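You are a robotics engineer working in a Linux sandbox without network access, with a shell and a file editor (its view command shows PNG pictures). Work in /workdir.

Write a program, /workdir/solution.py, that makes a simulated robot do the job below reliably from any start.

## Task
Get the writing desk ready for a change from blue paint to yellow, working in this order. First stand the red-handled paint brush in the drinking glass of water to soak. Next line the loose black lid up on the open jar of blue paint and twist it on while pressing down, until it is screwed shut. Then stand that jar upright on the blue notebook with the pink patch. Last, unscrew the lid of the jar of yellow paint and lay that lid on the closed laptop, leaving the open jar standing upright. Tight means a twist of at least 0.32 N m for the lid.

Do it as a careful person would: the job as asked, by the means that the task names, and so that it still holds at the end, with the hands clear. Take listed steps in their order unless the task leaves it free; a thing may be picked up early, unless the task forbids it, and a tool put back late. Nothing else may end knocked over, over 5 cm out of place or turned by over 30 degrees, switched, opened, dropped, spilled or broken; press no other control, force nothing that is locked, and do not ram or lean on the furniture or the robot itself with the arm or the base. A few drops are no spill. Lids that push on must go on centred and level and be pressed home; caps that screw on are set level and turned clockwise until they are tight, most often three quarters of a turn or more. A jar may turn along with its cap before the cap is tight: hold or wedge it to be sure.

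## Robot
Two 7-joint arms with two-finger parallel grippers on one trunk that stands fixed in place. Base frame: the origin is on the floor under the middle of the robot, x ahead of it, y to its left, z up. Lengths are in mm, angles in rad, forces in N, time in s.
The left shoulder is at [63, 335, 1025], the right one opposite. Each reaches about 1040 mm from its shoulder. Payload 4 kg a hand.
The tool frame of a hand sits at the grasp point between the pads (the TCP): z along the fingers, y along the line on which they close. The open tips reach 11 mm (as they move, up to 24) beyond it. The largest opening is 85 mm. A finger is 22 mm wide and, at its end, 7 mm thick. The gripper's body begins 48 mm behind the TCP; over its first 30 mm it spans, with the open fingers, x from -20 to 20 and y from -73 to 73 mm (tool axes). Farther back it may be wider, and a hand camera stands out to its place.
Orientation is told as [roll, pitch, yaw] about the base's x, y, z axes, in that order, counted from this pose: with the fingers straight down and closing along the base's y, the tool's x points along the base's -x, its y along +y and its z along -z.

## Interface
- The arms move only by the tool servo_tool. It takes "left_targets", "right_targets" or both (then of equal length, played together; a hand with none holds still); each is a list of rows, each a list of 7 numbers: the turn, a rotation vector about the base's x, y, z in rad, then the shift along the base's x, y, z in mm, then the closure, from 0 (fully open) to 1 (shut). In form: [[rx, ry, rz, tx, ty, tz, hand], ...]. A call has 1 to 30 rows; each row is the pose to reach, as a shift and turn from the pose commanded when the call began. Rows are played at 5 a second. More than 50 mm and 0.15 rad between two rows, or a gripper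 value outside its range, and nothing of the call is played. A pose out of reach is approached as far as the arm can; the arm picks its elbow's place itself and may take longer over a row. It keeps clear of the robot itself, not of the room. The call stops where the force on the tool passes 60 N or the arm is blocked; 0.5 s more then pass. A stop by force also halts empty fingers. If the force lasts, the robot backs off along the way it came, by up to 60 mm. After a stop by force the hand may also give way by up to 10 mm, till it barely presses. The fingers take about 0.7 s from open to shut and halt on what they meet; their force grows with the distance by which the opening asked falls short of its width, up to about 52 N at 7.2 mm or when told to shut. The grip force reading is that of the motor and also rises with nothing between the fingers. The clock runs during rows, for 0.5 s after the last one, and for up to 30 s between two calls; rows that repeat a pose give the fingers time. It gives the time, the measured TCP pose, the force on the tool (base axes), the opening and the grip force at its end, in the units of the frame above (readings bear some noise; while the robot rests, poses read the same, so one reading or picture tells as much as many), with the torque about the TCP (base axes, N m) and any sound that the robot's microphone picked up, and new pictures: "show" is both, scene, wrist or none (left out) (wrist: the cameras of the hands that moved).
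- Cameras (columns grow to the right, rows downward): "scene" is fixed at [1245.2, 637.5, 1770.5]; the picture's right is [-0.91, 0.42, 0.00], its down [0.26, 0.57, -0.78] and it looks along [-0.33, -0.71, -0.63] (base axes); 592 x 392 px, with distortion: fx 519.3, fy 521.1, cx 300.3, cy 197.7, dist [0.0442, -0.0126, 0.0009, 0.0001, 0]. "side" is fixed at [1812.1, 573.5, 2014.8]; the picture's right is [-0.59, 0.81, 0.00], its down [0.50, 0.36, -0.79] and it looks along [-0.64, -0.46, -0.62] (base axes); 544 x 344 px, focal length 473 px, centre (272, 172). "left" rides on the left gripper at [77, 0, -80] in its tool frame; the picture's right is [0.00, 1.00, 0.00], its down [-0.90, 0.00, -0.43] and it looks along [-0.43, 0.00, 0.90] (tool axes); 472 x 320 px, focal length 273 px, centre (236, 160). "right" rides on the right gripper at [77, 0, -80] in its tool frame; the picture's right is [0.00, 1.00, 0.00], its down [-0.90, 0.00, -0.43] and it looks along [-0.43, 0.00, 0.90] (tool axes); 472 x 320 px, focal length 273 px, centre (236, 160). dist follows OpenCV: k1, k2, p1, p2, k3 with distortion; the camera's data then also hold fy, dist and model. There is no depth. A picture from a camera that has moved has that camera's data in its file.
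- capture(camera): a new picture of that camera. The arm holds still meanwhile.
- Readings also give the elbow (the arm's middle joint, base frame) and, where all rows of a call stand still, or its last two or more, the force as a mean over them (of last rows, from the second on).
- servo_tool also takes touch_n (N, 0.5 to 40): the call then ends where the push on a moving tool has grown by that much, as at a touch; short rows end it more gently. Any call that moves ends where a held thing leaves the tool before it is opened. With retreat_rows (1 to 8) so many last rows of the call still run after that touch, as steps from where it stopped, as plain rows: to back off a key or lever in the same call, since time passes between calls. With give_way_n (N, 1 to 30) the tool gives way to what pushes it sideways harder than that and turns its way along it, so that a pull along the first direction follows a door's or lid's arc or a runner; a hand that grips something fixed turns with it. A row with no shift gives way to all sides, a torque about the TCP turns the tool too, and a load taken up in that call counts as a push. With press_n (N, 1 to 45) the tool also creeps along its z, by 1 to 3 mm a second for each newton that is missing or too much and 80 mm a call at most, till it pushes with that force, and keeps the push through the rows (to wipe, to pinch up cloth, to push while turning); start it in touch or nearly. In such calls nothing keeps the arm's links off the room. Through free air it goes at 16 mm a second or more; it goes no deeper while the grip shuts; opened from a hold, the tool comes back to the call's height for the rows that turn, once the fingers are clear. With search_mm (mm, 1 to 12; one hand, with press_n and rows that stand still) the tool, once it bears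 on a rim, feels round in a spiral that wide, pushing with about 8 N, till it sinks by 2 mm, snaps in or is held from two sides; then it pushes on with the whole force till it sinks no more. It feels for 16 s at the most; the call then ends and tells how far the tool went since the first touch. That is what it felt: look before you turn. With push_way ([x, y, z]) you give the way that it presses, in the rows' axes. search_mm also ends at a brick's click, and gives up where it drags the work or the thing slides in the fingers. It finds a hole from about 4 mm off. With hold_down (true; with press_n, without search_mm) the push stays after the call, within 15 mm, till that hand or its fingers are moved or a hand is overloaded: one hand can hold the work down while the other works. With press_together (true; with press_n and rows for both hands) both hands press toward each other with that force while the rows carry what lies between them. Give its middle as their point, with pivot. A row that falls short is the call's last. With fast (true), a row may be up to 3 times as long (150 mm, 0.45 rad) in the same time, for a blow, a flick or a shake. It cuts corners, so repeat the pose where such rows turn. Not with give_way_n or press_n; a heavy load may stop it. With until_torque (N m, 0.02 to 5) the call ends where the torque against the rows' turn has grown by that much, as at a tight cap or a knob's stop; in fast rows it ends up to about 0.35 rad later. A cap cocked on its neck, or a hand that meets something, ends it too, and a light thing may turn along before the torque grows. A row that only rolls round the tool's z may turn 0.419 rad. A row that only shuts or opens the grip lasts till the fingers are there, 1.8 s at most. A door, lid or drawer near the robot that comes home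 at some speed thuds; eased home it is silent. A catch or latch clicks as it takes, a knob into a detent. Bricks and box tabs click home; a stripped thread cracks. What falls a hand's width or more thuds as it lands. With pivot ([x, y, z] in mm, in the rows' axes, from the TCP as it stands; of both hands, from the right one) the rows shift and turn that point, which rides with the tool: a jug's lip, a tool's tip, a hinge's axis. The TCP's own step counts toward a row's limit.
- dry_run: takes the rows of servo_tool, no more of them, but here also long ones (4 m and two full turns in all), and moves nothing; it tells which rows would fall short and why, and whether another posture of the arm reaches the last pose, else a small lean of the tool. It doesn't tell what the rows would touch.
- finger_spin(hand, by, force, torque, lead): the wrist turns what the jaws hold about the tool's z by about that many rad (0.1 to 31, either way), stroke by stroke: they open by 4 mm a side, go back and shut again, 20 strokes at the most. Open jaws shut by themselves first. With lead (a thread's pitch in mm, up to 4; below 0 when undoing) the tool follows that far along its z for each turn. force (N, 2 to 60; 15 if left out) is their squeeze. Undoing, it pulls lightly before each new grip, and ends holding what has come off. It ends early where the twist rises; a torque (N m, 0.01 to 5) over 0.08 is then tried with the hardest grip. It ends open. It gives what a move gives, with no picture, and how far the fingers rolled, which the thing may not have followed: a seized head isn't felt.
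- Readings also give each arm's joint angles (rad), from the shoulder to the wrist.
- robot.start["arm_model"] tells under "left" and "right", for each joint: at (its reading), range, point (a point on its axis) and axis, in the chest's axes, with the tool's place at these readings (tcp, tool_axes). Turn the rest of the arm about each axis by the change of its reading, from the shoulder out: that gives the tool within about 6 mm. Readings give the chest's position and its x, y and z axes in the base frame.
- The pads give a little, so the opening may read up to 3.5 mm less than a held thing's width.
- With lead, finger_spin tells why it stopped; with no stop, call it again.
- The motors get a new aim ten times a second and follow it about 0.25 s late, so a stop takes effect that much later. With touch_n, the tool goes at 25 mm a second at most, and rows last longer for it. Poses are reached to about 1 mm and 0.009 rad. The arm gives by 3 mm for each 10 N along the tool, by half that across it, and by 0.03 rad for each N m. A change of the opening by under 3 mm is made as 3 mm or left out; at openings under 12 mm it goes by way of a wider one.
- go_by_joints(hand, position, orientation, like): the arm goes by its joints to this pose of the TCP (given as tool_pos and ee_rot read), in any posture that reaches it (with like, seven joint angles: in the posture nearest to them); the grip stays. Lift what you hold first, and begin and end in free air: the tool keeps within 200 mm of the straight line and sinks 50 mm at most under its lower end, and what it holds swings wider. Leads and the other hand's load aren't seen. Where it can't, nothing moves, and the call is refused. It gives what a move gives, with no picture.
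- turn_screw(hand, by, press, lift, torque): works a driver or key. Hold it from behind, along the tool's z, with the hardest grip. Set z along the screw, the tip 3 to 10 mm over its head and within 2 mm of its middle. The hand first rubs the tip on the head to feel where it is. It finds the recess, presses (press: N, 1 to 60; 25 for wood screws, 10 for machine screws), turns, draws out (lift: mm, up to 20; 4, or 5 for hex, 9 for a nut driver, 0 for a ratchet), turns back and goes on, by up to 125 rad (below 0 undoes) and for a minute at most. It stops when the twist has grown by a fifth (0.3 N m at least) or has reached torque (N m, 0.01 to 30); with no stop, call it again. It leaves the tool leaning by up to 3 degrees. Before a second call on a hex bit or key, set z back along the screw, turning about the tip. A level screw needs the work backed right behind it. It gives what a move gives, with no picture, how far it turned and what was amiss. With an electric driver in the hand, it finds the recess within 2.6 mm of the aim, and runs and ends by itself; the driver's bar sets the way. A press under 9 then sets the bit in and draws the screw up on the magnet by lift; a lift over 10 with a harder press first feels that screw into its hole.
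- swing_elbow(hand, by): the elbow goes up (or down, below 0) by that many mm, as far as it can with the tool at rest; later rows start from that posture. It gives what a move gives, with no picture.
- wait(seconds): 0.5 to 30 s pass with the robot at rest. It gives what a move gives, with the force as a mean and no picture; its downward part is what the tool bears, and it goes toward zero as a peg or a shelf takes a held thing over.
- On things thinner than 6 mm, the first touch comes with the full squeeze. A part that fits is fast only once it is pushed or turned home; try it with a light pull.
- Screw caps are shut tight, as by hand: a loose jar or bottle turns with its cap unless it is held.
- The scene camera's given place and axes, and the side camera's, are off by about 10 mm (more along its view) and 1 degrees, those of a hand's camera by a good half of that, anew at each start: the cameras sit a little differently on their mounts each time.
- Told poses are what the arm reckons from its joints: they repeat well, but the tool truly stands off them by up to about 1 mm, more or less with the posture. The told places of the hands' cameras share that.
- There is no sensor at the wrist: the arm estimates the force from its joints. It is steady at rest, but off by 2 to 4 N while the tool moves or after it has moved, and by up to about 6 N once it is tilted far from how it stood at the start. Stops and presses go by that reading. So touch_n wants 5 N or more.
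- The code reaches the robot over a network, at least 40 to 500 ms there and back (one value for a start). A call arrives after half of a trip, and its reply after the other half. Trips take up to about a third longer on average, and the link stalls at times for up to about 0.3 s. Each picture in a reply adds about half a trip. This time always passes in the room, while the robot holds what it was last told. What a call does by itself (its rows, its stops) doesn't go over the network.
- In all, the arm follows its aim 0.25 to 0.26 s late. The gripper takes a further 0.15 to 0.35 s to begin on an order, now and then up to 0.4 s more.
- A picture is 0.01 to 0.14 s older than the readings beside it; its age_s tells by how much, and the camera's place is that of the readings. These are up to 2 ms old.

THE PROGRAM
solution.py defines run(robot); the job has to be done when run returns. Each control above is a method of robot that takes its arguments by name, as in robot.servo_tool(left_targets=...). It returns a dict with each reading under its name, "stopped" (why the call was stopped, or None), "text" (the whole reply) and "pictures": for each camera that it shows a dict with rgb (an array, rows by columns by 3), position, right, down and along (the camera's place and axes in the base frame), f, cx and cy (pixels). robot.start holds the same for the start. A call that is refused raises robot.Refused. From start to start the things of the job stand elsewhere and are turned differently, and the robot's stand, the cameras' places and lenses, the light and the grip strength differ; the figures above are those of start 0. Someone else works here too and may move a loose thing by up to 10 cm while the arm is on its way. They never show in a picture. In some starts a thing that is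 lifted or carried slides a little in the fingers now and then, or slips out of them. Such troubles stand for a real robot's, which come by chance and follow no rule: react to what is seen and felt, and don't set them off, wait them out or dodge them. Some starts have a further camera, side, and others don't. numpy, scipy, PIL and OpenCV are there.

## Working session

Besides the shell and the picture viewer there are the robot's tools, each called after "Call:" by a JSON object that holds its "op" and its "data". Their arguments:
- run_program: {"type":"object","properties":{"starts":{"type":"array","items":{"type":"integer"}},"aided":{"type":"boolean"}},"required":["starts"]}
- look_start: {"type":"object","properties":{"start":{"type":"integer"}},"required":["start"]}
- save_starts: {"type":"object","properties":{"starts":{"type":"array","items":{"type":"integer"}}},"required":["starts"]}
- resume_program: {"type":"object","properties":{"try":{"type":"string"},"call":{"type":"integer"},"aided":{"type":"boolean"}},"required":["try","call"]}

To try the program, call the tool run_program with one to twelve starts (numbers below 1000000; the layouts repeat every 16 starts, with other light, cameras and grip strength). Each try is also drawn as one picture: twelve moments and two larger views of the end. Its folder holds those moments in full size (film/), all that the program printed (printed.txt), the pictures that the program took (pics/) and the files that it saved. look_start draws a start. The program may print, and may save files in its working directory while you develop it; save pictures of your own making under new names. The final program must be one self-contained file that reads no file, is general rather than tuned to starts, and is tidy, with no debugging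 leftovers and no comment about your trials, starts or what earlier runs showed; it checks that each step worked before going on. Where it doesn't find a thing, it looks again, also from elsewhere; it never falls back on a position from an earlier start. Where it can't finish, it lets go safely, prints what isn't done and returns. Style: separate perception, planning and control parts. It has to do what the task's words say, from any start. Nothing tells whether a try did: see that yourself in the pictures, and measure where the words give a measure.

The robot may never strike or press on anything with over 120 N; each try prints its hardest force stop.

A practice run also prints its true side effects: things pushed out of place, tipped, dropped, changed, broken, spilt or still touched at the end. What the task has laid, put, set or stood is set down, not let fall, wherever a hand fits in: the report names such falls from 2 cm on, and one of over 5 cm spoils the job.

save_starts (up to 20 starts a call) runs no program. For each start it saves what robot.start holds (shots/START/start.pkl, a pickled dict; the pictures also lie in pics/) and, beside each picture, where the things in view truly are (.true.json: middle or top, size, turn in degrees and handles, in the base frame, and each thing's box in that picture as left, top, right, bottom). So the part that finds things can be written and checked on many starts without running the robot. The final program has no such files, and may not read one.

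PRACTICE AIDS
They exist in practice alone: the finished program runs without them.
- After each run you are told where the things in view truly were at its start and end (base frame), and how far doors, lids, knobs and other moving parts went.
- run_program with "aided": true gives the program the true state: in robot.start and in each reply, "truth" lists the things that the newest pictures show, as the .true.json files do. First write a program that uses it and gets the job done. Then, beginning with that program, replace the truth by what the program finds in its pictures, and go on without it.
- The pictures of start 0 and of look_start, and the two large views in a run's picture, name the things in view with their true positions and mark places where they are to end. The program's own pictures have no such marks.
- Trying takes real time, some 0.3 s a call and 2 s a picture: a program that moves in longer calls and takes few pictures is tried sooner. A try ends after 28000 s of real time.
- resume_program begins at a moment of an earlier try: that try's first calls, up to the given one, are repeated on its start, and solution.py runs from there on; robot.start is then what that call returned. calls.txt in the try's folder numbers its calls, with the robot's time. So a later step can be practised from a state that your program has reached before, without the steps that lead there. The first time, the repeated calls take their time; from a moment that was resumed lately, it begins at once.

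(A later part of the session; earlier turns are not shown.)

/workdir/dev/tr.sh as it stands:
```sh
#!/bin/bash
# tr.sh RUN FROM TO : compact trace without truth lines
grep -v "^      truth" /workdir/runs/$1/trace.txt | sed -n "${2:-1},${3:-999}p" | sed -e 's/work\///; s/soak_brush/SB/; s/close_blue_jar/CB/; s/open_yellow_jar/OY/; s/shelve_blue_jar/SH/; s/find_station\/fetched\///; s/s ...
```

Call:
{"op": "run_program", "data": {"starts": [3091,3127,3144,3212,3246,3263]}}

```text
start 3091: the program ran to its end; ended at 503 s after 266 calls; force stops 0; side effects: none; picture: runs/033_start3091/film.png
truly, at the start (base frame, mm): paint brush middle [433.0, -497.0, 776.0], turned -135.0 degrees; water glass top [825.0, -371.0, 770.0], turned -179.0 degrees; paint jar middle [675.0, -250.0, 795.0], turned 116.0 degrees; notebook middle [506.0, -506.0, 766.0], turned 138.0 degrees; paint jar middle [750.0, -199.0, 795.0], turned 135.0 degrees; laptop middle [1048.0, -127.0, 766.0], turned -52.0 degrees; desk lamp arm middle [586.0, -702.0, 1034.0], turned to -0.3 degrees (shut -10.0, open 80.0); desk lamp switch middle [562.0, -634.0, 795.0], turned to -0.0 degrees (shut 0.0, open 50.0); charm drawing middle [533.0, -843.0, 1009.0], turned 171.0 degrees; potted snake plant middle [340.0, -812.0, 895.0], turned 135.0 degrees; desk lamp head middle [648.0, -646.0, 1223.0], turned to 0.0 degrees (shut -50.0, open 10.0); desk lamp middle [582.0, -660.0, 789.0], turned 135.0 degrees; desk tray middle [650.0, -644.0, 783.0], turned 135.0 degrees; stone middle [269.0, -778.0, 807.0], turned 171.0 degrees; fair pass middle [742.0, -706.0, 1220.0], turned -135.0 degrees; glasses case middle [720.0, -656.0, 784.0], turned 139.0 degrees
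truly, at the end (base frame, mm): paint brush middle [854.0, -376.0, 878.0], turned -101.0 degrees; water glass top [825.0, -371.0, 770.0], turned -179.0 degrees; paint jar middle [511.0, -500.0, 806.0], turned 144.0 degrees; notebook middle [506.0, -506.0, 766.0], turned 138.0 degrees; paint jar middle [754.0, -199.0, 795.0], turned 142.0 degrees; laptop middle [1048.0, -127.0, 766.0], turned -52.0 degrees; pin box middle [969.0, -431.0, 1168.0], turned -135.0 degrees; sticker pack middle [1047.0, -354.0, 1178.0], turned -135.0 degrees; drinking glass middle [825.0, -371.0, 823.0], turned -179.0 degrees; lid middle [937.0, -87.0, 785.0], turned 105.0 degrees; woven desk mat middle [899.0, -241.0, 761.0], its own corners [[1278.0, -122.0, 761.0], [1023.0, 138.0, 761.0], [523.0, -351.0, 761.0], [777.0, -610.0, 761.0]], 100% lying open; bead box middle [1039.0, -361.0, 1294.0], turned -135.0 degrees; postcard pack middle [958.0, -442.0, 1297.0], turned -135.0 degrees; greeting note middle [1053.0, -431.0, 960.0], turned -135.0 degrees; binder clip jaw middle [839.0, -555.0, 1139.0], turned to -0.0 degrees (shut 0.0, open 30.0); binder clip middle [842.0, -558.0, 1135.0], turned 135.0 degrees
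truly, parts that move: desk lamp arm turns from -10 (shut) to 80 (open) degrees: -0.3 at the start, -0.3 to -0.3 on the way, -0.3 at the end; desk lamp switch turns from 0 (shut) to 50 (open) degrees: -0 at the start, -0 to -0 on the way, -0 at the end; desk lamp head turns from -50 (shut) to 10 (open) degrees: 0 at the start, 0 to 0.1 on the way, 0.1 at the end; binder clip jaw turns from 0 (shut) to 30 (open) degrees: -0 at the start, -0 to -0 on the way, -0 at the end; binder clip jaw turns from 0 (shut) to 30 (open) degrees: -0 at the start, -0 to -0 on the way, -0 at the end; binder clip jaw turns from 0 (shut) to 30 (open) degrees: -0 at the start, -0 to -0 on the way, -0 at the end; writing desk drawer slides from 0 (shut) to 270 (open) mm: 0 at the start, 0 to 0 on the way, 0 at the end; laptop lid turns from 0 (shut) to 105 (open) degrees: -0 at the start, -0 to -0 on the way, -0 at the end
All steps are done.

start 3127: the program ran to its end; ended at 3149 s after 1300 calls; force stops 1, the hardest at 60 N; side effects: none; picture: runs/033_start3127/film.png
truly, at the start (base frame, mm): paint brush middle [469.0, -532.0, 776.0], turned -135.0 degrees; water glass top [717.0, -436.0, 770.0], turned -21.0 degrees; paint jar middle [653.0, -311.0, 795.0], turned -152.0 degrees; notebook middle [541.0, -541.0, 766.0], turned 138.0 degrees; paint jar middle [785.0, -234.0, 795.0], turned 135.0 degrees; laptop middle [996.0, -317.0, 766.0], turned 53.0 degrees; desk lamp arm middle [621.0, -737.0, 1034.0], turned to -0.3 degrees (shut -10.0, open 80.0); desk lamp head middle [683.0, -682.0, 1223.0], turned to 0.0 degrees (shut -50.0, open 10.0); lid middle [615.0, -389.0, 769.0], turned 135.0 degrees; desk lamp switch middle [598.0, -670.0,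 795.0], turned to -0.0 degrees (shut 0.0, open 50.0); drinking glass middle [717.0, -435.0, 823.0], turned -21.0 degrees; knitted scarf middle [349.0, 177.0, 699.0], its own corners [[333.0, 95.0, 504.0], [515.0, 234.0, 557.0], [347.0, 238.0, 382.0], [291.0, 152.0, 388.0]], 12% lying open; desk lamp middle [617.0, -695.0, 789.0], turned 135.0 degrees; potted snake plant middle [375.0, -847.0, 895.0], turned 135.0 degrees; charm drawing middle [568.0, -878.0, 1009.0], turned 171.0 degrees; binder clip jaw middle [852.0, -613.0, 1139.0], turned to -0.0 degrees (shut 0.0, open 30.0)
truly, at the end (base frame, mm): paint brush middle [739.0, -456.0, 878.0], turned -126.0 degrees; water glass top [717.0, -436.0, 770.0], turned -21.0 degrees; paint jar middle [659.0, -309.0, 795.0], turned -143.0 degrees; notebook middle [541.0, -541.0, 766.0], turned 138.0 degrees; paint jar middle [785.0, -234.0, 795.0], turned 135.0 degrees; laptop middle [996.0, -317.0, 766.0], turned 53.0 degrees; lid middle [786.0, -234.0, 826.0], turned 135.0 degrees; lid middle [731.0, -336.0, 768.0], turned -32.0 degrees; drinking glass middle [717.0, -435.0, 823.0], turned -21.0 degrees; woven desk mat middle [934.0, -276.0, 761.0], its own corners [[1313.0, -157.0, 761.0], [1058.0, 103.0, 761.0], [559.0, -385.0, 761.0], [812.0, -645.0, 761.0]], 100% lying open; brush pen middle [926.0, -578.0, 995.0], turned -135.0 degrees; laptop lid middle [998.0, -319.0, 775.0], turned to -0.0 degrees (shut 0.0, open 105.0); binder clip jaw middle [875.0, -590.0, 1139.0], turned to -0.0 degrees (shut 0.0, open 30.0); reminder note middle [997.0, -558.0, 977.0], turned -135.0 degrees; binder clip jaw middle [852.0, -613.0, 1139.0], turned to -0.0 degrees (shut 0.0, open 30.0); pin box middle [1004.0, -467.0,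 1168.0], turned -135.0 degrees
truly, parts that move: desk lamp arm turns from -10 (shut) to 80 (open) degrees: -0.3 at the start, -0.4 to -0.3 on the way, -0.4 at the end; desk lamp head turns from -50 (shut) to 10 (open) degrees: 0 at the start, 0 to 4.3 on the way, 4.3 at the end; desk lamp switch turns from 0 (shut) to 50 (open) degrees: -0 at the start, -0 to -0 on the way, -0 at the end; binder clip jaw turns from 0 (shut) to 30 (open) degrees: -0 at the start, -0 to -0 on the way, -0 at the end; binder clip jaw turns from 0 (shut) to 30 (open) degrees: -0 at the start, -0 to -0 on the way, -0 at the end; binder clip jaw turns from 0 (shut) to 30 (open) degrees: -0 at the start, -0 to -0 on the way, -0 at the end; binder clip jaw turns from 0 (shut) to 30 (open) degrees: -0 at the start, -0 to -0 on the way, -0 at the end; laptop lid turns from 0 (shut) to 105 (open) degrees: -0 at the start, -0 to -0 on the way, -0 at the end
While trying to screw the lid onto the blue jar: the right hand grips 44 mm instead of 50.
While trying to screw the lid onto the blue jar: the lid does not sink onto the jar's neck.
While trying to screw the lid onto the blue jar: the lid does not sink onto the jar's neck.
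While trying to screw the lid onto the blue jar: the lid does not sink onto the jar's neck.
While trying to screw the lid onto the blue jar: the lid does not sink onto the jar's neck.
While trying to screw the lid onto the blue jar: the lid does not sink onto the jar's neck.
While trying to screw the lid onto the blue jar: the lid does not sink onto the jar's neck.
While trying to screw the lid onto the blue jar: the lid does not sink onto the jar's neck.
While trying to screw the lid onto the blue jar: the lid does not sink onto the jar's neck.
While trying to screw the lid onto the blue jar: the right hand was stopped in row 1 (right hand): the force on the tool passed its limit at 60 N (the readings are from after the stop); the commanded pose is now the measured one.
While trying to screw the lid onto the blue jar: the lid does not sink onto the jar's neck.
While trying to screw the lid onto the blue jar: the lid does not sink onto the jar's neck.
While trying to screw the lid onto the blue jar: the lid does not sink onto the jar's neck.
While trying to screw the lid onto the blue jar: the lid does not sink onto the jar's neck.
While trying to screw the lid onto the blue jar: the lid does not sink onto the jar's neck.
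Stopping: too many attempts have failed.
Not done: screw the lid onto the blue jar; stand the blue jar on the notebook; lay the yellow jar's lid on the laptop.

start 3144: the program ran to its end; ended at 529 s after 296 calls; force stops 0; side effects: none; picture: runs/033_start3144/film.png
truly, at the start (base frame, mm): paint brush middle [469.0, -532.0, 776.0], turned -135.0 degrees; water glass top [742.0, -434.0, 770.0], turned 134.0 degrees; paint jar middle [771.0, -332.0, 795.0], turned 120.0 degrees; notebook middle [541.0, -541.0, 766.0], turned 138.0 degrees; paint jar middle [785.0, -234.0, 795.0], turned 135.0 degrees; laptop middle [1014.0, -208.0, 766.0], turned 146.0 degrees; knitted scarf middle [349.0, 177.0, 699.0], its own corners [[333.0, 95.0, 504.0], [515.0, 234.0, 557.0], [347.0, 238.0, 382.0], [291.0, 152.0, 388.0]], 12% lying open; lid middle [616.0, -389.0, 769.0], turned 134.0 degrees
truly, at the end (base frame, mm): paint brush middle [770.0, -445.0, 878.0], turned -117.0 degrees; water glass top [742.0, -434.0, 770.0], turned 134.0 degrees; paint jar middle [547.0, -523.0, 806.0], turned 119.0 degrees; notebook middle [541.0, -541.0, 766.0], turned 138.0 degrees; paint jar middle [785.0, -235.0, 795.0], turned 135.0 degrees; laptop middle [1014.0, -208.0, 766.0], turned 146.0 degrees; lid middle [894.0, -208.0, 785.0], turned 84.0 degrees; pin box middle [1004.0, -467.0, 1168.0], turned -135.0 degrees; sticker pack middle [1082.0, -389.0, 1178.0], turned -135.0 degrees; woven desk mat middle [934.0, -276.0, 761.0], its own corners [[1313.0, -156.0, 761.0], [1058.0, 102.0, 761.0], [561.0, -384.0, 761.0], [812.0, -645.0, 761.0]], 100% lying open; drinking glass middle [742.0, -434.0, 823.0], turned 134.0 degrees; laptop lid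 middle [1015.0, -206.0, 775.0], turned to -0.0 degrees (shut 0.0, open 105.0); bead box middle [1075.0, -396.0, 1294.0], turned -135.0 degrees; postcard pack middle [993.0, -477.0, 1297.0], turned -135.0 degrees; greeting note middle [1089.0, -466.0, 960.0], turned -135.0 degrees; binder clip jaw middle [875.0, -590.0, 1139.0], turned to -0.0 degrees (shut 0.0, open 30.0)
truly, parts that move: desk lamp arm turns from -10 (shut) to 80 (open) degrees: -0.3 at the start, -0.3 to -0.3 on the way, -0.3 at the end; desk lamp head turns from -50 (shut) to 10 (open) degrees: 0 at the start, 0 to 0.1 on the way, 0.1 at the end; binder clip jaw turns from 0 (shut) to 30 (open) degrees: -0 at the start, -0 to -0 on the way, -0 at the end; binder clip jaw turns from 0 (shut) to 30 (open) degrees: -0 at the start, -0 to -0 on the way, -0 at the end; desk lamp switch turns from 0 (shut) to 50 (open) degrees: -0 at the start, -0 to -0 on the way, -0 at the end; binder clip jaw turns from 0 (shut) to 30 (open) degrees: -0 at the start, -0 to -0 on the way, -0 at the end; binder clip jaw turns from 0 (shut) to 30 (open) degrees: -0 at the start, -0 to -0 on the way, -0 at the end; laptop lid turns from 0 (shut) to 105 (open) degrees: -0 at the start, -0 to -0 on the way, -0 at the end
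All steps are done.

start 3212: the program ran to its end; ended at 525 s after 281 calls; force stops 0; side effects: none; picture: runs/033_start3212/film.png
truly, at the start (base frame, mm): paint brush middle [469.0, -532.0, 776.0], turned -135.0 degrees; water glass top [795.0, -489.0, 770.0], turned 68.0 degrees; paint jar middle [712.0, -301.0, 795.0], turned -48.0 degrees; notebook middle [541.0, -541.0, 766.0], turned 138.0 degrees; paint jar middle [785.0, -234.0, 795.0], turned 135.0 degrees; laptop middle [1077.0, -141.0, 766.0], turned 47.0 degrees; desk lamp arm middle [621.0, -737.0, 1034.0], turned to -0.3 degrees (shut -10.0, open 80.0); desk lamp head middle [683.0, -682.0, 1223.0], turned to 0.0 degrees (shut -50.0, open 10.0); lid middle [616.0, -389.0, 769.0], turned 134.0 degrees; desk lamp switch middle [598.0, -670.0, 795.0], turned to -0.0 degrees (shut 0.0, open 50.0); knitted scarf middle [349.0, 177.0, 699.0], its own corners [[333.0, 95.0, 504.0], [515.0, 234.0, 557.0], [347.0, 238.0, 382.0], [291.0, 152.0, 388.0]], 12% lying open; desk lamp middle [617.0, -695.0, 789.0], turned 135.0 degrees; potted snake plant middle [375.0, -847.0, 895.0], turned 135.0 degrees; charm drawing middle [568.0, -878.0, 1009.0], turned 171.0 degrees
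truly, at the end (base frame, mm): paint brush middle [810.0, -514.0, 878.0], turned -180.0 degrees; water glass top [795.0, -489.0, 770.0], turned 68.0 degrees; paint jar middle [550.0, -528.0, 806.0], turned -34.0 degrees; notebook middle [541.0, -541.0, 766.0], turned 138.0 degrees; paint jar middle [789.0, -239.0, 795.0], turned 129.0 degrees; laptop middle [1077.0, -141.0, 766.0], turned 47.0 degrees; pin box middle [1004.0, -467.0, 1168.0], turned -135.0 degrees; sticker pack middle [1082.0, -389.0, 1178.0], turned -135.0 degrees; woven desk mat middle [934.0, -276.0, 761.0], its own corners [[1313.0, -157.0, 761.0], [1058.0, 103.0, 761.0], [558.0, -386.0, 761.0], [812.0, -645.0, 761.0]], 100% lying open; lid middle [1012.0, -185.0, 784.0], turned 73.0 degrees; bead box middle [1075.0, -396.0, 1294.0], turned -135.0 degrees; postcard pack middle [993.0, -477.0, 1297.0], turned -135.0 degrees; greeting note middle [1089.0, -466.0, 960.0], turned -135.0 degrees; binder clip jaw middle [875.0, -590.0, 1139.0], turned to -0.0 degrees (shut 0.0, open 30.0); brush pen middle [926.0, -578.0, 995.0], turned -135.0 degrees; drinking glass middle [796.0, -489.0, 823.0], turned 68.0 degrees
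truly, parts that move: desk lamp arm turns from -10 (shut) to 80 (open) degrees: -0.3 at the start, -0.3 to -0.3 on the way, -0.3 at the end; desk lamp head turns from -50 (shut) to 10 (open) degrees: 0 at the start, 0 to 0.1 on the way, 0.1 at the end; desk lamp switch turns from 0 (shut) to 50 (open) degrees: -0 at the start, -0 to -0 on the way, -0 at the end; binder clip jaw turns from 0 (shut) to 30 (open) degrees: -0 at the start, -0 to -0 on the way, -0 at the end; binder clip jaw turns from 0 (shut) to 30 (open) degrees: -0 at the start, -0 to -0 on the way, -0 at the end; binder clip jaw turns from 0 (shut) to 30 (open) degrees: -0 at the start, -0 to -0 on the way, -0 at the end; binder clip jaw turns from 0 (shut) to 30 (open) degrees: -0 at the start, -0 to -0 on the way, -0 at the end; binder clip jaw turns from 0 (shut) to 30 (open) degrees: -0 at the start, -0 to -0 on the way, -0 at the end
All steps are done.

start 3246: the program ran to its end; ended at 505 s after 273 calls; force stops 0; side effects: none; picture: runs/033_start3246/film.png
truly, at the start (base frame, mm): paint brush middle [433.0, -497.0, 776.0], turned -135.0 degrees; water glass top [758.0, -417.0, 770.0], turned -11.0 degrees; paint jar middle [862.0, -319.0, 795.0], turned 171.0 degrees; notebook middle [506.0, -506.0, 766.0], turned 138.0 degrees; paint jar middle [750.0, -198.0, 795.0], turned 135.0 degrees; laptop middle [1032.0, -171.0, 766.0], turned -57.0 degrees; desk lamp arm middle [586.0, -702.0, 1034.0], turned to -0.3 degrees (shut -10.0, open 80.0); desk lamp head middle [648.0, -646.0, 1223.0], turned to 0.0 degrees (shut -50.0, open 10.0); desk lamp switch middle [562.0, -634.0, 795.0], turned to -0.0 degrees (shut 0.0, open 50.0); charm drawing middle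 [532.0, -843.0, 1145.0], turned 171.0 degrees; knitted scarf middle [314.0, 213.0, 699.0], its own corners [[298.0, 130.0, 504.0], [480.0, 269.0, 557.0], [312.0, 273.0, 382.0], [256.0, 187.0, 388.0]], 12% lying open; lid middle [580.0, -354.0, 769.0], turned 134.0 degrees; charm drawing middle [533.0, -843.0, 1009.0], turned 171.0 degrees; potted snake plant middle [340.0, -812.0, 895.0], turned 135.0 degrees; fair pass middle [728.0, -692.0, 1285.0], turned -135.0 degrees; fair pass middle [742.0, -706.0, 1220.0], turned -135.0 degrees
truly, at the end (base frame, mm): paint brush middle [787.0, -425.0, 878.0], turned -113.0 degrees; water glass top [758.0, -417.0, 770.0], turned -11.0 degrees; paint jar middle [519.0, -491.0, 806.0], turned 151.0 degrees; notebook middle [506.0, -506.0, 766.0], turned 138.0 degrees; paint jar middle [750.0, -201.0, 795.0], turned 134.0 degrees; laptop middle [1032.0, -171.0, 766.0], turned -57.0 degrees; pin box middle [969.0, -431.0, 1168.0], turned -135.0 degrees; sticker pack middle [1047.0, -354.0, 1178.0], turned -135.0 degrees; lid middle [938.0, -128.0, 784.0], turned 75.0 degrees; woven desk mat middle [899.0, -241.0, 761.0], its own corners [[1278.0, -122.0, 761.0], [1023.0, 138.0, 761.0], [522.0, -351.0, 761.0], [777.0, -610.0, 761.0]], 100% lying open; drinking glass middle [758.0, -417.0, 823.0], turned -11.0 degrees; bead box middle [1039.0, -361.0, 1294.0], turned -135.0 degrees; postcard pack middle [958.0, -442.0, 1297.0], turned -135.0 degrees; greeting note middle [1053.0, -431.0, 960.0], turned -135.0 degrees; binder clip jaw middle [839.0, -555.0, 1139.0], turned to -0.0 degrees (shut 0.0, open 30.0); brush pen middle [891.0, -543.0, 995.0], turned -135.0 degrees
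truly, parts that move: desk lamp arm turns from -10 (shut) to 80 (open) degrees: -0.3 at the start, -0.3 to -0.3 on the way, -0.3 at the end; desk lamp head turns from -50 (shut) to 10 (open) degrees: 0 at the start, 0 to 0.1 on the way, 0.1 at the end; desk lamp switch turns from 0 (shut) to 50 (open) degrees: -0 at the start, -0 to -0 on the way, -0 at the end; binder clip jaw turns from 0 (shut) to 30 (open) degrees: -0 at the start, -0 to -0 on the way, -0 at the end; binder clip jaw turns from 0 (shut) to 30 (open) degrees: -0 at the start, -0 to -0 on the way, -0 at the end; binder clip jaw turns from 0 (shut) to 30 (open) degrees: -0 at the start, -0 to -0 on the way, -0 at the end; binder clip jaw turns from 0 (shut) to 30 (open) degrees: -0 at the start, -0 to -0 on the way, -0 at the end; binder clip jaw turns from 0 (shut) to 30 (open) degrees: -0 at the start, -0 to -0 on the way, -0 at the end
All steps are done.

start 3263: the program ran to its end; ended at 515 s after 282 calls; force stops 0; side effects: none; picture: runs/033_start3263/film.png
truly, at the start (base frame, mm): paint brush middle [504.0, -497.0, 776.0], turned -135.0 degrees; water glass top [830.0, -445.0, 770.0], turned -127.0 degrees; paint jar middle [752.0, -317.0, 795.0], turned -34.0 degrees; notebook middle [576.0, -506.0, 766.0], turned 138.0 degrees; paint jar middle [821.0, -198.0, 795.0], turned 135.0 degrees; laptop middle [1061.0, -293.0, 766.0], turned -135.0 degrees; desk lamp arm middle [657.0, -702.0, 1034.0], turned to -0.3 degrees (shut -10.0, open 80.0); potted snake plant middle [410.0, -812.0, 895.0], turned 135.0 degrees; charm drawing middle [603.0, -843.0, 1009.0], turned 171.0 degrees; desk lamp switch middle [633.0, -634.0, 795.0], turned to -0.0 degrees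 (shut 0.0, open 50.0); charm drawing middle [602.0, -843.0, 1145.0], turned 171.0 degrees; desk lamp middle [653.0, -660.0, 789.0], turned 135.0 degrees; stone middle [340.0, -778.0, 807.0], turned 171.0 degrees; desk lamp head middle [719.0, -646.0, 1223.0], turned to 0.0 degrees (shut -50.0, open 10.0); desk tray middle [721.0, -644.0, 783.0], turned 135.0 degrees; fair pass middle [812.0, -706.0, 1220.0], turned -135.0 degrees
truly, at the end (base frame, mm): paint brush middle [851.0, -466.0, 878.0], turned -127.0 degrees; water glass top [830.0, -445.0, 770.0], turned -127.0 degrees; paint jar middle [582.0, -488.0, 806.0], turned -2.0 degrees; notebook middle [576.0, -506.0, 766.0], turned 138.0 degrees; paint jar middle [820.0, -203.0, 795.0], turned 134.0 degrees; laptop middle [1061.0, -293.0, 766.0], turned -135.0 degrees; lid middle [582.0, -488.0, 836.0], turned 45.0 degrees; desk lamp arm middle [657.0, -702.0, 1034.0], turned to -0.3 degrees (shut -10.0, open 80.0); desk lamp head middle [719.0, -646.0, 1223.0], turned to 0.1 degrees (shut -50.0, open 10.0); drinking glass middle [830.0, -445.0, 823.0], turned -127.0 degrees; binder clip jaw middle [887.0, -578.0, 1139.0], turned to -0.0 degrees (shut 0.0, open 30.0); desk lamp switch middle [633.0, -634.0, 795.0], turned to -0.0 degrees (shut 0.0, open 50.0); binder clip jaw middle [910.0, -555.0, 1139.0], turned to -0.0 degrees (shut 0.0, open 30.0); desk lamp middle [653.0, -660.0, 789.0], turned 135.0 degrees; fair pass middle [849.0, -672.0, 1210.0], turned -135.0 degrees; fair pass middle [835.0, -658.0, 1250.0], turned -135.0 degrees
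truly, parts that move: desk lamp arm turns from -10 (shut) to 80 (open) degrees: -0.3 at the start, -0.3 to -0.3 on the way, -0.3 at the end; desk lamp switch turns from 0 (shut) to 50 (open) degrees: -0 at the start, -0 to -0 on the way, -0 at the end; desk lamp head turns from -50 (shut) to 10 (open) degrees: 0 at the start, 0 to 0.1 on the way, 0.1 at the end; binder clip jaw turns from 0 (shut) to 30 (open) degrees: -0 at the start, -0 to -0 on the way, -0 at the end; binder clip jaw turns from 0 (shut) to 30 (open) degrees: -0 at the start, -0 to -0 on the way, -0 at the end; binder clip jaw turns from 0 (shut) to 30 (open) degrees: -0 at the start, -0 to -0 on the way, -0 at the end; binder clip jaw turns from 0 (shut) to 30 (open) degrees: -0 at the start, -0 to -0 on the way, -0 at the end; binder clip jaw turns from 0 (shut) to 30 (open) degrees: -0 at the start, -0 to -0 on the way, -0 at the end
All steps are done.
```

```bash
cd /workdir/dev; ./tr.sh 033_start3127 | grep -v survey/ | grep -v "bring" | cut -c1-200 | sed -n 16,135p
```

```text
   > calibrate [0.8 -0.7 8.1 -0.4 -3.8 -6.5] 2.0s
   > find_things {'yellow_jar'} glass [715.9 -434.9 761.0] blue_jar [652.8 -310.8 761.0] yellow_jar [785.7 -234.3 761.0] lid [614.6 -387.9 761.0] brush [467.5 -529.4 776.2][0.72 -0.70 0.00] nb [540.1 
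30 57.3 SB/take_brush/open_to R 2  [834.9 -235.0 1081.2] h14.6 t52.0 w36.3 F [-3 0 2] Tz [-0.13] oTz [0.27] 
31 61.4 SB/take_brush/travel/move R 17  [507.7 -566.5 887.9] h-43.9 t0.0 w36.3 F [-0 1 1] Tz [-0.02] oTz [0.30] 
32 SB/take_brush/look right
   > find_brush_again [467.3 -531.3 776.2][0.70 -0.71 0.00] 0.1s
33 66.0 SB/take_brush/approach/move R 19 {'touch_n': 12} [505.4 -571.2 796.8] h-44.9 t-0.2 w36.3 F [1 1 2] Tz [0.08] oTz [0.29] 
34 67.6 SB/take_brush/grasp/open_to R 2  [505.4 -571.2 797.0] h-44.9 t-0.1 w8.8 g52 F [0 1 3] Tz [0.02] oTz [0.30] 
35 68.8 SB/take_brush/move R 3  [506.4 -570.2 823.2] h-45.4 t-0.1 w8.8 F [0 0 -1] Tz [-0.05] oTz [0.30] 
36 75.6 SB/stand_brush/travel/move R 30  [661.5 -415.9 1055.9] h-35.0 t75.2 w8.8 F [-3 -0 2] Tz [0.15] oTz [0.14] 
37 79.9 SB/stand_brush/travel/move R 18  [734.0 -440.1 1087.1] h-14.9 t75.0 w8.8 F [-3 1 3] Tz [0.03] oTz [0.22] 
38 SB/stand_brush/watch_glass/look left
   > glass_change 0.000 0.0s
   > find_held_brush [-174.9 0.0 15.9][1.00 0.00 -0.01] expected [-175.0 -0.0 21.5] 0.7s
39 84.3 SB/stand_brush/move R 5  [734.9 -452.8 1085.5] h-44.9 t74.4 w8.8 F [-3 2 2] Tz [0.19] oTz [0.22] 
40 90.5 SB/stand_brush R 28 {'touch_n': 7} [734.2 -454.7 946.0] h-44.8 t74.6 w8.8 F [-4 1 3] Tz [0.35] oTz [0.20] 
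41 SB/stand_brush/watch_glass/look left
   > glass_change 0.092 0.0s
42 92.0 SB/stand_brush/release/open_to R 2  [734.3 -454.2 946.2] h-44.8 t74.6 w36.3 F [-4 1 3] Tz [0.35] oTz [0.22] 
43 94.2 SB/stand_brush/release/move R 8  [672.9 -393.1 971.1] h-44.8 t74.6 w35.9 F [-1 0 2] Tz [0.15] oTz [0.22] 
   > find_things {'yellow_jar'} glass [715.9 -434.9 761.0] blue_jar [652.3 -310.5 761.0] yellow_jar [785.0 -234.0 761.0] lid [614.3 -388.3 761.0] brush [736.1 -458.1 877.4][0.34 -0.29 0.90] nb [539.5 
61 129.9 CB/hold_jar/open_to L 2  [657.8 -1.0 1029.9] h113.7 t-55.0 w78.3 F [-3 -1 -1] Tz [0.23] oTz [-0.25] 
62 135.3 CB/hold_jar/travel/move L 12  [569.9 -258.1 796.5] h147.0 t-84.7 w78.3 F [-4 -4 -3] Tz [0.64] oTz [-0.24] 
63 136.7 CB/hold_jar/open_to R 2  [839.0 -225.3 1080.4] h15.1 t51.9 w65.9 F [-2 0 -0] Tz [-0.24] oTz [0.65] 
64 139.2 CB/hold_jar/travel/move R 9  [652.0 -310.5 931.5] h-10.2 t0.4 w65.9 F [0 -0 1] Tz [-0.14] oTz [0.56] 
65 CB/hold_jar/look_again/look right
   > find_again blue_jar [652.5 -310.8 761.0] 0.0s
66 141.7 CB/hold_jar/move L 9  [645.5 -306.8 786.4] h146.9 t-85.4 w78.3 F [-1 -4 -6] Tz [0.36] oTz [-0.15] 
67 143.6 CB/hold_jar/grasp/open_to L 2  [645.8 -306.3 786.9] h146.9 t-85.4 w59.6 g52 F [-1 -3 -5] Tz [0.25] oTz [-0.15] 
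68 CB/hold_jar/look_again/look right
   > find_again blue_jar [653.0 -310.1 761.0] 0.0s
69 144.8 CB/take/open_to R 2  [652.3 -310.6 931.6] h-10.1 t0.4 w65.9 F [0 -0 1] Tz [-0.15] oTz [0.23] 
70 147.2 CB/take/travel/move R 9  [613.9 -388.8 874.2] h-70.0 t-0.1 w65.9 F [0 1 2] Tz [-0.02] oTz [0.23] 
71 CB/take/look_again/look right
   > find_again lid [614.8 -388.8 761.0] 0.0s
72 151.7 CB/take/approach/move R 19 {'touch_n': 12} [615.5 -388.2 783.8] h-69.8 t-0.1 w65.9 F [0 -0 2] Tz [0.00] oTz [0.24] 
73 153.8 CB/take/grasp/open_to R 2  [615.3 -388.2 784.2] h-69.9 t-0.1 w50.0 g51 F [0 -0 2] Tz [0.01] oTz [0.26] 
74 154.5 CB/take/move R 1  [614.8 -389.1 795.9] h-69.9 t-0.1 w50.0 F [1 2 -0] Tz [-0.13] oTz [0.25] 
75 161.4 CB/travel/move R 30  [732.6 -318.3 918.2] h7.3 t0.1 w49.6 F [-0 -1 0] Tz [-0.01] oTz [0.23] 
76 165.8 CB/travel/move R 19  [652.9 -310.2 872.0] h50.0 t0.1 w49.6 F [1 -0 1] Tz [-0.12] oTz [0.17] 
77 166.6 CB/seat_lid/move R 1  [653.3 -309.7 861.4] h50.0 t-0.0 w49.6 F [-0 -1 2] Tz [-0.13] oTz [0.17] 
78 169.2 CB/seat_lid/touch_down/creep R 10 {'touch_n': 6} [653.4 -309.8 847.3] h50.0 t0.0 w49.6 F [-0 0 1] Tz [-0.11] oTz [0.18] 
79 169.9 CB/seat_lid/touch_down/creep R 1  [653.3 -309.8 847.4] h50.0 t-0.0 w49.6 F [-0 0 1] Tz [-0.11] oTz [0.18] 
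80 170.7 CB/seat_lid/touch_down/creep R 1  [653.1 -309.8 846.2] h50.0 t-0.0 w49.6 F [0 -1 2] Tz [-0.06] oTz [0.19] 
81 171.5 CB/seat_lid/touch_down/creep R 1  [653.2 -309.8 846.1] h50.0 t-0.0 w49.6 F [0 -1 3] Tz [-0.06] oTz [0.19] 
82 172.5 CB/seat_lid/touch_down/creep R 2  [653.0 -309.8 846.1] h50.0 t0.0 w49.6 F [1 -0 2] Tz [-0.06] oTz [0.24] 
83 179.3 CB/screw_on/twist R 27 {'press_n': 10, 'push_way': [-0.0, -0.0, -1.0], 'until_torque': 0.45} [655.1 -311.7 845.3] h-70.0 t0.3 w49.6 F [-1 -2 8] Tz [-0.19] oTz [0.74] 
84 181.1 CB/screw_on/regrip_lid/open_to R 2  [654.6 -311.8 845.4] h-70.0 t0.1 w61.5 F [-0 -0 0] Tz [-0.11] oTz [0.28] 
85 181.9 CB/screw_on/regrip_lid R 1  [654.1 -310.9 844.1] h-70.0 t0.1 w61.5 F [-0 -0 2] Tz [-0.12] oTz [0.24] 
86 186.1 CB/screw_on/regrip_lid/move R 18  [652.3 -310.3 842.3] h50.1 t-0.0 w61.5 F [0 0 -0] Tz [-0.06] oTz [0.27] 
87 188.0 CB/screw_on/regrip_lid/grasp/open_to R 2  [652.8 -310.3 842.8] h50.1 t0.1 w44.3 g51 F [0 2 1] Tz [-0.20] oTz [0.46] 
PRINT While trying to screw the lid onto the blue jar: the right hand grips 44 mm instead of 50.
88 189.3 let_go/release/open_to R 2  [652.4 -309.9 842.7] h50.1 t-0.4 w60.9 F [0 -0 1] Tz [-0.09] oTz [0.38] 
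89 191.5 let_go/release/move R 8  [652.3 -309.4 933.6] h50.1 t-0.2 w60.9 F [-0 0 -1] Tz [-0.15] oTz [0.37] 
90 193.1 let_go/free_jar/open_to L 2  [645.4 -306.5 786.7] h146.9 t-85.3 w78.8 F [-4 -3 -6] Tz [0.43] oTz [-0.15] 
91 195.3 let_go/free_jar/move L 8  [570.5 -257.3 795.4] h146.9 t-85.3 w78.8 F [-2 -3 -5] Tz [0.40] oTz [-0.15] 
   > find_things {'yellow_jar'} glass [715.4 -434.7 761.0] blue_jar [651.6 -310.5 761.0] yellow_jar [785.0 -233.5 761.0] lid [737.7 -335.7 761.0] brush [735.6 -457.9 877.4][0.34 -0.29 0.90] nb [539.1 
110 226.9 CB/hold_jar/open_to L 2  [662.9 10.5 1030.7] h112.8 t-54.9 w78.8 F [-3 -3 -1] Tz [0.33] oTz [-0.28] 
111 232.1 CB/hold_jar/travel/move L 13  [570.2 -257.5 796.0] h147.2 t-85.1 w78.8 F [-3 -4 -2] Tz [0.58] oTz [-0.18] 
112 234.2 CB/hold_jar/open_to R 2  [838.7 -224.6 1080.3] h15.0 t52.1 w65.9 F [-2 0 1] Tz [-0.18] oTz [0.59] 
113 236.7 CB/hold_jar/travel/move R 9  [652.1 -310.8 932.5] h-10.1 t-0.1 w65.9 F [2 1 0] Tz [-0.07] oTz [0.58] 
114 CB/hold_jar/look_again/look right
   > find_again blue_jar [651.7 -311.0 761.0] 0.0s
115 239.2 CB/hold_jar/move L 9  [644.3 -306.6 787.3] h146.6 t-85.3 w78.8 F [-3 -2 -3] Tz [0.53] oTz [-0.06] 
116 241.3 CB/hold_jar/grasp/open_to L 2  [644.3 -306.4 787.3] h146.6 t-85.2 w59.6 g52 F [-3 -2 -3] Tz [0.52] oTz [-0.06] 
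117 CB/hold_jar/look_again/look right
   > find_again blue_jar [652.0 -310.8 761.0] 0.0s
118 242.4 CB/take/open_to R 2  [652.2 -310.6 932.1] h-10.1 t-0.2 w65.9 F [2 0 0] Tz [-0.07] oTz [0.51] 
119 244.8 CB/take/travel/move R 8  [736.8 -335.4 873.5] h-59.9 t-0.2 w65.9 F [0 1 0] Tz [-0.08] oTz [0.57] 
120 CB/take/look_again/look right
   > find_again lid [737.9 -336.8 761.0] 0.0s
121 249.1 CB/take/approach/move R 18 {'touch_n': 12} [738.2 -337.0 784.5] h-59.9 t0.3 w65.9 F [-0 0 2] Tz [0.07] oTz [0.57] 
122 251.2 CB/take/grasp/open_to R 2  [738.1 -337.0 784.7] h-59.9 t0.3 w50.4 g51 F [0 -0 2] Tz [0.07] oTz [0.57] 
123 252.0 CB/take/move R 1  [737.3 -336.9 795.5] h-59.9 t-0.3 w50.4 F [0 -0 0] Tz [-0.08] oTz [0.57] 
124 258.7 CB/travel/move R 30  [725.3 -325.3 914.1] h43.1 t-0.1 w50.4 F [0 2 1] Tz [-0.03] oTz [0.59] 
125 260.9 CB/travel/move R 8  [652.4 -311.4 871.9] h50.1 t-0.2 w50.4 F [-1 1 2] Tz [0.07] oTz [0.59] 
126 261.6 CB/seat_lid/move R 1  [651.6 -310.3 860.5] h50.2 t-0.2 w50.4 F [-0 0 1] Tz [-0.06] oTz [0.60] 
127 264.0 CB/seat_lid/touch_down/creep R 9 {'touch_n': 6} [652.3 -310.0 852.7] h50.2 t0.1 w50.4 F [0 0 6] Tz [-0.01] oTz [0.61] 
128 264.8 CB/seat_lid/touch_down/creep R 1  [652.3 -310.1 852.8] h50.1 t0.0 w50.4 F [-1 0 6] Tz [0.03] oTz [0.52] 
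129 265.6 CB/seat_lid/touch_down/creep R 1  [652.4 -310.0 852.6] h50.2 t0.0 w50.4 F [-2 -1 10] Tz [0.05] oTz [0.71] 
130 266.6 CB/seat_lid/touch_down/creep R 2  [652.3 -310.2 852.7] h50.1 t-0.1 w50.4 F [-1 -0 8] Tz [0.00] oTz [0.58] 
131 283.3 CB/seat_lid R 2 {'press_n': 10, 'search_mm': 6} [648.9 -306.0 852.5] h50.0 t0.1 w50.4 F [-1 -1 7] Tz [-0.14] oTz [0.75] 
132 284.3 CB/seat_lid/move R 1  [648.2 -305.4 857.0] h50.0 t0.2 w50.4 F [0 1 0] Tz [-0.11] oTz [0.47] 
133 285.0 CB/seat_lid/move R 1  [648.5 -305.9 862.3] h50.0 t0.0 w50.4 F [-1 -0 -1] Tz [-0.06] oTz [0.47] 
134 285.8 CB/seat_lid/move R 1  [654.1 -308.7 861.7] h50.0 t-0.5 w50.4 F [-1 1 1] Tz [-0.01] oTz [0.47] 
135 288.6 CB/seat_lid/touch_down/creep R 10 {'touch_n': 6} [654.6 -308.4 852.6] h50.0 t-0.3 w50.4 F [0 -1 3] Tz [-0.07] oTz [0.57] @ 10: TOUCH
136 289.4 CB/seat_lid/touch_down/creep R 1  [654.0 -308.7 852.5] h50.0 t-0.2 w50.4 F [1 0 3] Tz [-0.06] oTz [0.63] 
137 290.1 CB/seat_lid/touch_down/creep R 1  [654.1 -308.5 852.4] h50.0 t-0.3 w50.4 F [-1 0 7] Tz [-0.06] oTz [0.67] 
138 291.1 CB/seat_lid/touch_down/creep R 2  [654.2 -308.5 852.5] h50.0 t-0.3 w50.4 F [-1 0 5] Tz [-0.05] oTz [0.53] 
139 308.3 CB/seat_lid R 2 {'press_n': 10, 'search_mm': 6} [656.3 -303.8 852.5] h51.0 t-0.3 w50.4 F [-2 1 7] Tz [-0.09] oTz [0.89] 
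140 309.1 CB/seat_lid/move R 1  [656.7 -304.8 857.8] h51.0 t-0.2 w50.4 F [-0 -0 -2] Tz [-0.05] oTz [0.51] 
141 309.8 CB/seat_lid/move R 1  [655.8 -303.9 862.7] h51.0 t-0.1 w50.4 F [-0 0 -1] Tz [-0.03] oTz [0.72] 
142 310.6 CB/seat_lid/move R 1  [649.9 -308.0 860.7] h50.0 t-0.5 w50.4 F [1 1 0] Tz [-0.03] oTz [0.43] 
143 313.0 CB/seat_lid/touch_down/creep R 9 {'touch_n': 6} [650.8 -308.6 852.5] h50.0 t-0.4 w50.4 F [-1 1 2] Tz [0.01] oTz [0.48] @ 9: TOUCH
144 313.9 CB/seat_lid/touch_down/creep R 1  [650.8 -308.4 852.4] h50.0 t-0.4 w50.4 F [-1 1 2] Tz [0.00] oTz [0.50] 
145 314.7 CB/seat_lid/touch_down/creep R 1  [650.6 -308.5 852.3] h50.0 t-0.4 w50.4 F [-2 -0 5] Tz [-0.01] oTz [0.55] 
146 315.7 CB/seat_lid/touch_down/creep R 2  [650.5 -308.5 852.4] h50.0 t-0.4 w50.4 F [-2 1 3] Tz [-0.03] oTz [0.53] 
147 332.9 CB/seat_lid R 2 {'press_n': 10, 'search_mm': 6} [653.5 -304.4 852.6] h50.1 t-0.3 w50.4 F [-1 2 5] Tz [-0.03] oTz [0.78] 
148 333.6 CB/seat_lid/move R 1  [653.8 -306.1 858.0] h50.0 t-0.6 w50.4 F [-0 -0 -1] Tz [-0.09] oTz [0.70] 
149 334.4 CB/seat_lid/move R 1  [653.7 -304.2 862.6] h50.0 t-0.4 w50.4 F [-0 -1 -1] Tz [-0.14] oTz [0.58] 
150 335.2 CB/seat_lid/move R 1  [649.6 -312.5 860.9] h50.0 t-0.1 w50.4 F [0 1 1] Tz [-0.03] oTz [0.62] 
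151 337.8 CB/seat_lid/touch_down/creep R 9 {'touch_n': 6} [650.4 -312.7 852.6] h50.0 t-0.1 w50.4 F [0 1 2] Tz [0.00] oTz [0.84] @ 9: TOUCH
152 338.6 CB/seat_lid/touch_down/creep R 1  [650.5 -312.6 852.5] h50.0 t-0.2 w50.4 F [0 0 3] Tz [-0.02] oTz [0.83] 
153 339.3 CB/seat_lid/touch_down/creep R 1  [650.1 -312.7 852.3] h50.0 t-0.1 w50.4 F [1 1 5] Tz [-0.04] oTz [0.63] 
154 340.3 CB/seat_lid/touch_down/creep R 2  [650.3 -312.7 852.8] h50.0 t-0.1 w50.4 F [0 -0 3] Tz [-0.08] oTz [0.67] 
155 357.5 CB/seat_lid R 2 {'press_n': 10, 'search_mm': 6} [645.2 -311.6 852.3] h49.9 t-0.2 w50.0 F [-0 -3 7] Tz [-0.04] oTz [0.53] 
156 358.3 CB/seat_lid/move R 1  [643.9 -310.6 857.1] h49.9 t0.1 w50.0 F [1 1 0] Tz [-0.05] oTz [0.67] 
157 359.1 CB/seat_lid/move R 1  [645.9 -311.4 862.7] h49.9 t-0.5 w50.0 F [-0 1 -0] Tz [-0.05] oTz [0.67] 
158 359.8 CB/seat_lid/move R 1  [653.6 -313.1 860.3] h49.9 t0.0 w50.0 F [-1 1 0] Tz [-0.02] oTz [0.66] 
159 362.1 CB/seat_lid/touch_down/creep R 9 {'touch_n': 6} [654.2 -312.7 852.4] h49.9 t0.0 w50.0 F [0 -1 2] Tz [0.03] oTz [0.62] @ 8: TOUCH
160 362.8 CB/seat_lid/touch_down/creep R 1  [654.4 -312.6 852.5] h49.9 t0.0 w50.0 F [0 -0 4] Tz [0.01] oTz [0.65] 
161 363.6 CB/seat_lid/touch_down/creep R 1  [654.5 -312.4 852.2] h49.9 t0.0 w50.0 F [0 0 5] Tz [-0.04] oTz [0.71] 
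162 364.6 CB/seat_lid/touch_down/creep R 2  [654.0 -312.7 852.5] h49.9 t0.0 w50.0 F [1 1 4] Tz [-0.07] oTz [0.90] 
163 381.8 CB/seat_lid R 2 {'press_n': 10, 'search_mm': 6} [659.1 -310.3 852.5] h50.0 t0.0 w50.0 F [1 1 6] Tz [0.01] oTz [0.47] 
164 382.6 CB/seat_lid/move R 1  [657.8 -311.5 857.4] h49.9 t-0.3 w50.0 F [-0 0 -0] Tz [0.03] oTz [0.76] 
165 383.3 CB/seat_lid/move R 1  [659.4 -310.6 863.0] h50.3 t0.2 w50.0 F [-1 -0 -1] Tz [-0.01] oTz [0.77] 
PRINT While trying to screw the lid onto the blue jar: the lid does not sink onto the jar's neck.
166 390.0 let_go/travel/move R 30  [737.7 -336.7 910.2] h-60.1 t-0.1 w50.0 F [-0 0 1] Tz [-0.09] oTz [0.76] 
167 392.2 let_go/travel/move R 8  [738.1 -336.9 813.3] h-60.1 t-0.1 w50.0 F [1 -1 3] Tz [0.06] oTz [0.77] 
168 396.4 let_go/touch_down/creep R 18 {'touch_n': 6} [738.2 -336.6 787.8] h-60.1 t-0.1 w50.0 F [0 -0 1] Tz [0.10] oTz [0.81] 
```

View /workdir/runs/033_start3127/film.png

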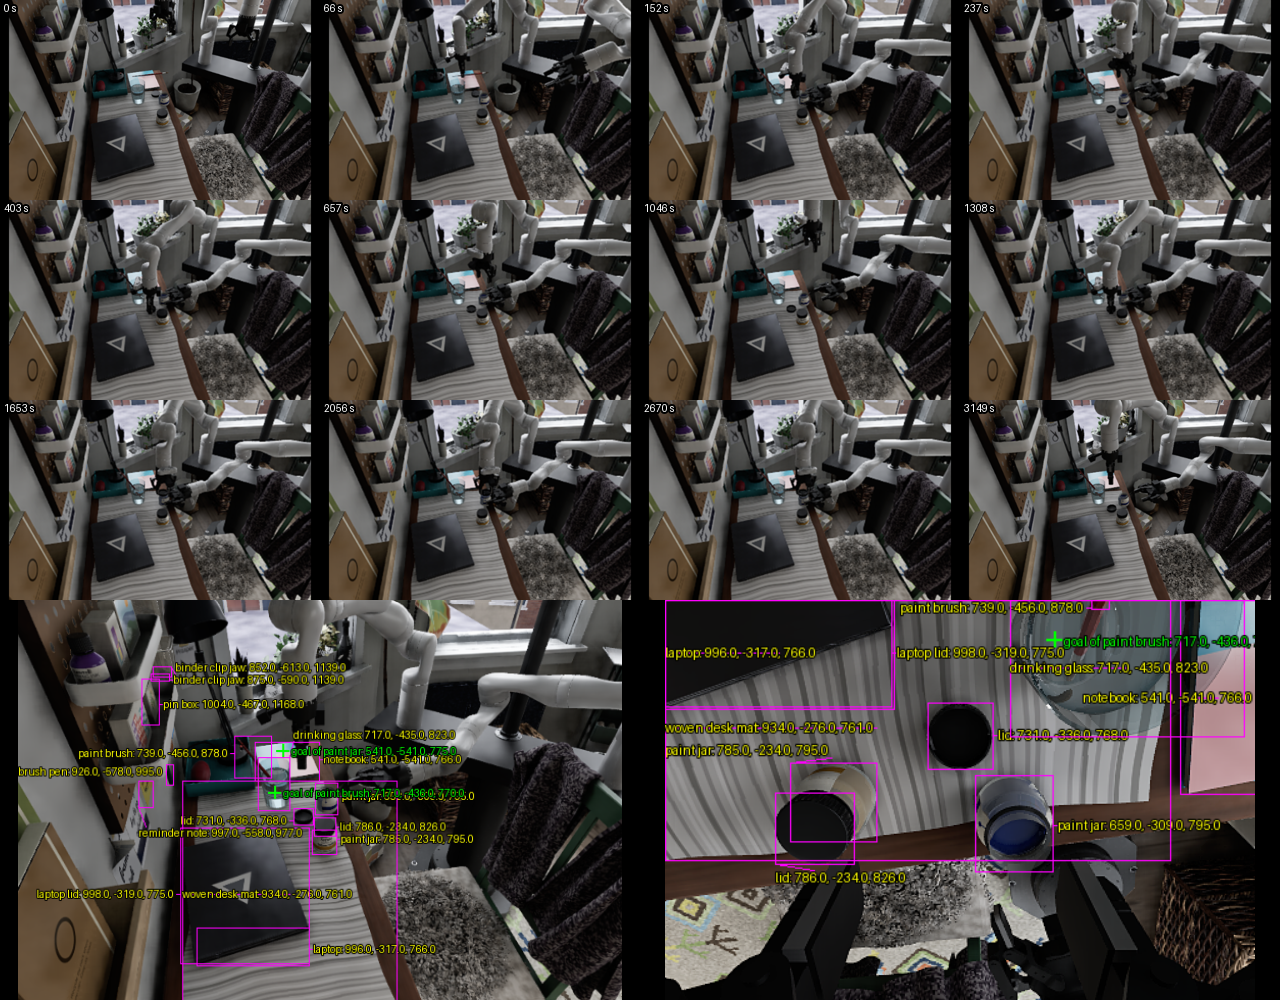

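```bash
cd /workdir/dev && sed -n 72,90p ../runs/033_start3127/calls.txt | cut -c1-200; cat build.sh; ls x*.py; cat x4.py; cat sh.py | head -30
```

```text
72 151.7 s servo_tool
73 153.8 s servo_tool
74 154.5 s servo_tool
75 161.4 s servo_tool
76 165.8 s servo_tool
77 166.6 s servo_tool
78 169.2 s servo_tool
79 169.9 s servo_tool
80 170.7 s servo_tool
81 171.5 s servo_tool
82 172.5 s servo_tool
83 179.3 s servo_tool
84 181.1 s servo_tool
85 181.9 s servo_tool
86 186.1 s servo_tool
87 188.0 s servo_tool
88 189.3 s servo_tool
89 191.5 s servo_tool
90 193.1 s servo_tool
#!/bin/bash
# build.sh [extra files...] -> solution.py ; with no args: final build
cd /workdir/dev; cat src/p*.py "$@" > /workdir/solution.py; python3 -m py_compile /workdir/solution.py && wc -l /workdir/solution.py
x1.py
x2.py
x3.py
x4.py

def run(robot):
    robot.wait(seconds=3)
    print(robot.start.get('right_elbow'),robot.start.get('left_elbow'))
import sys,glob,cv2
from common import *
# usage: sh.py out cols scale files...
out,cols,scale=sys.argv[1],int(sys.argv[2]),float(sys.argv[3])
ims=[]
for f in sys.argv[4:]:
    im=cv2.imread(f)[...,::-1].copy()
    cv2.putText(im,os.path.basename(f)[:-4],(3,12),0,0.4,(255,255,0),1)
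    ims.append(im)
sheet(ims,cols,'/workdir/view/'+out+'.png',scale)
```

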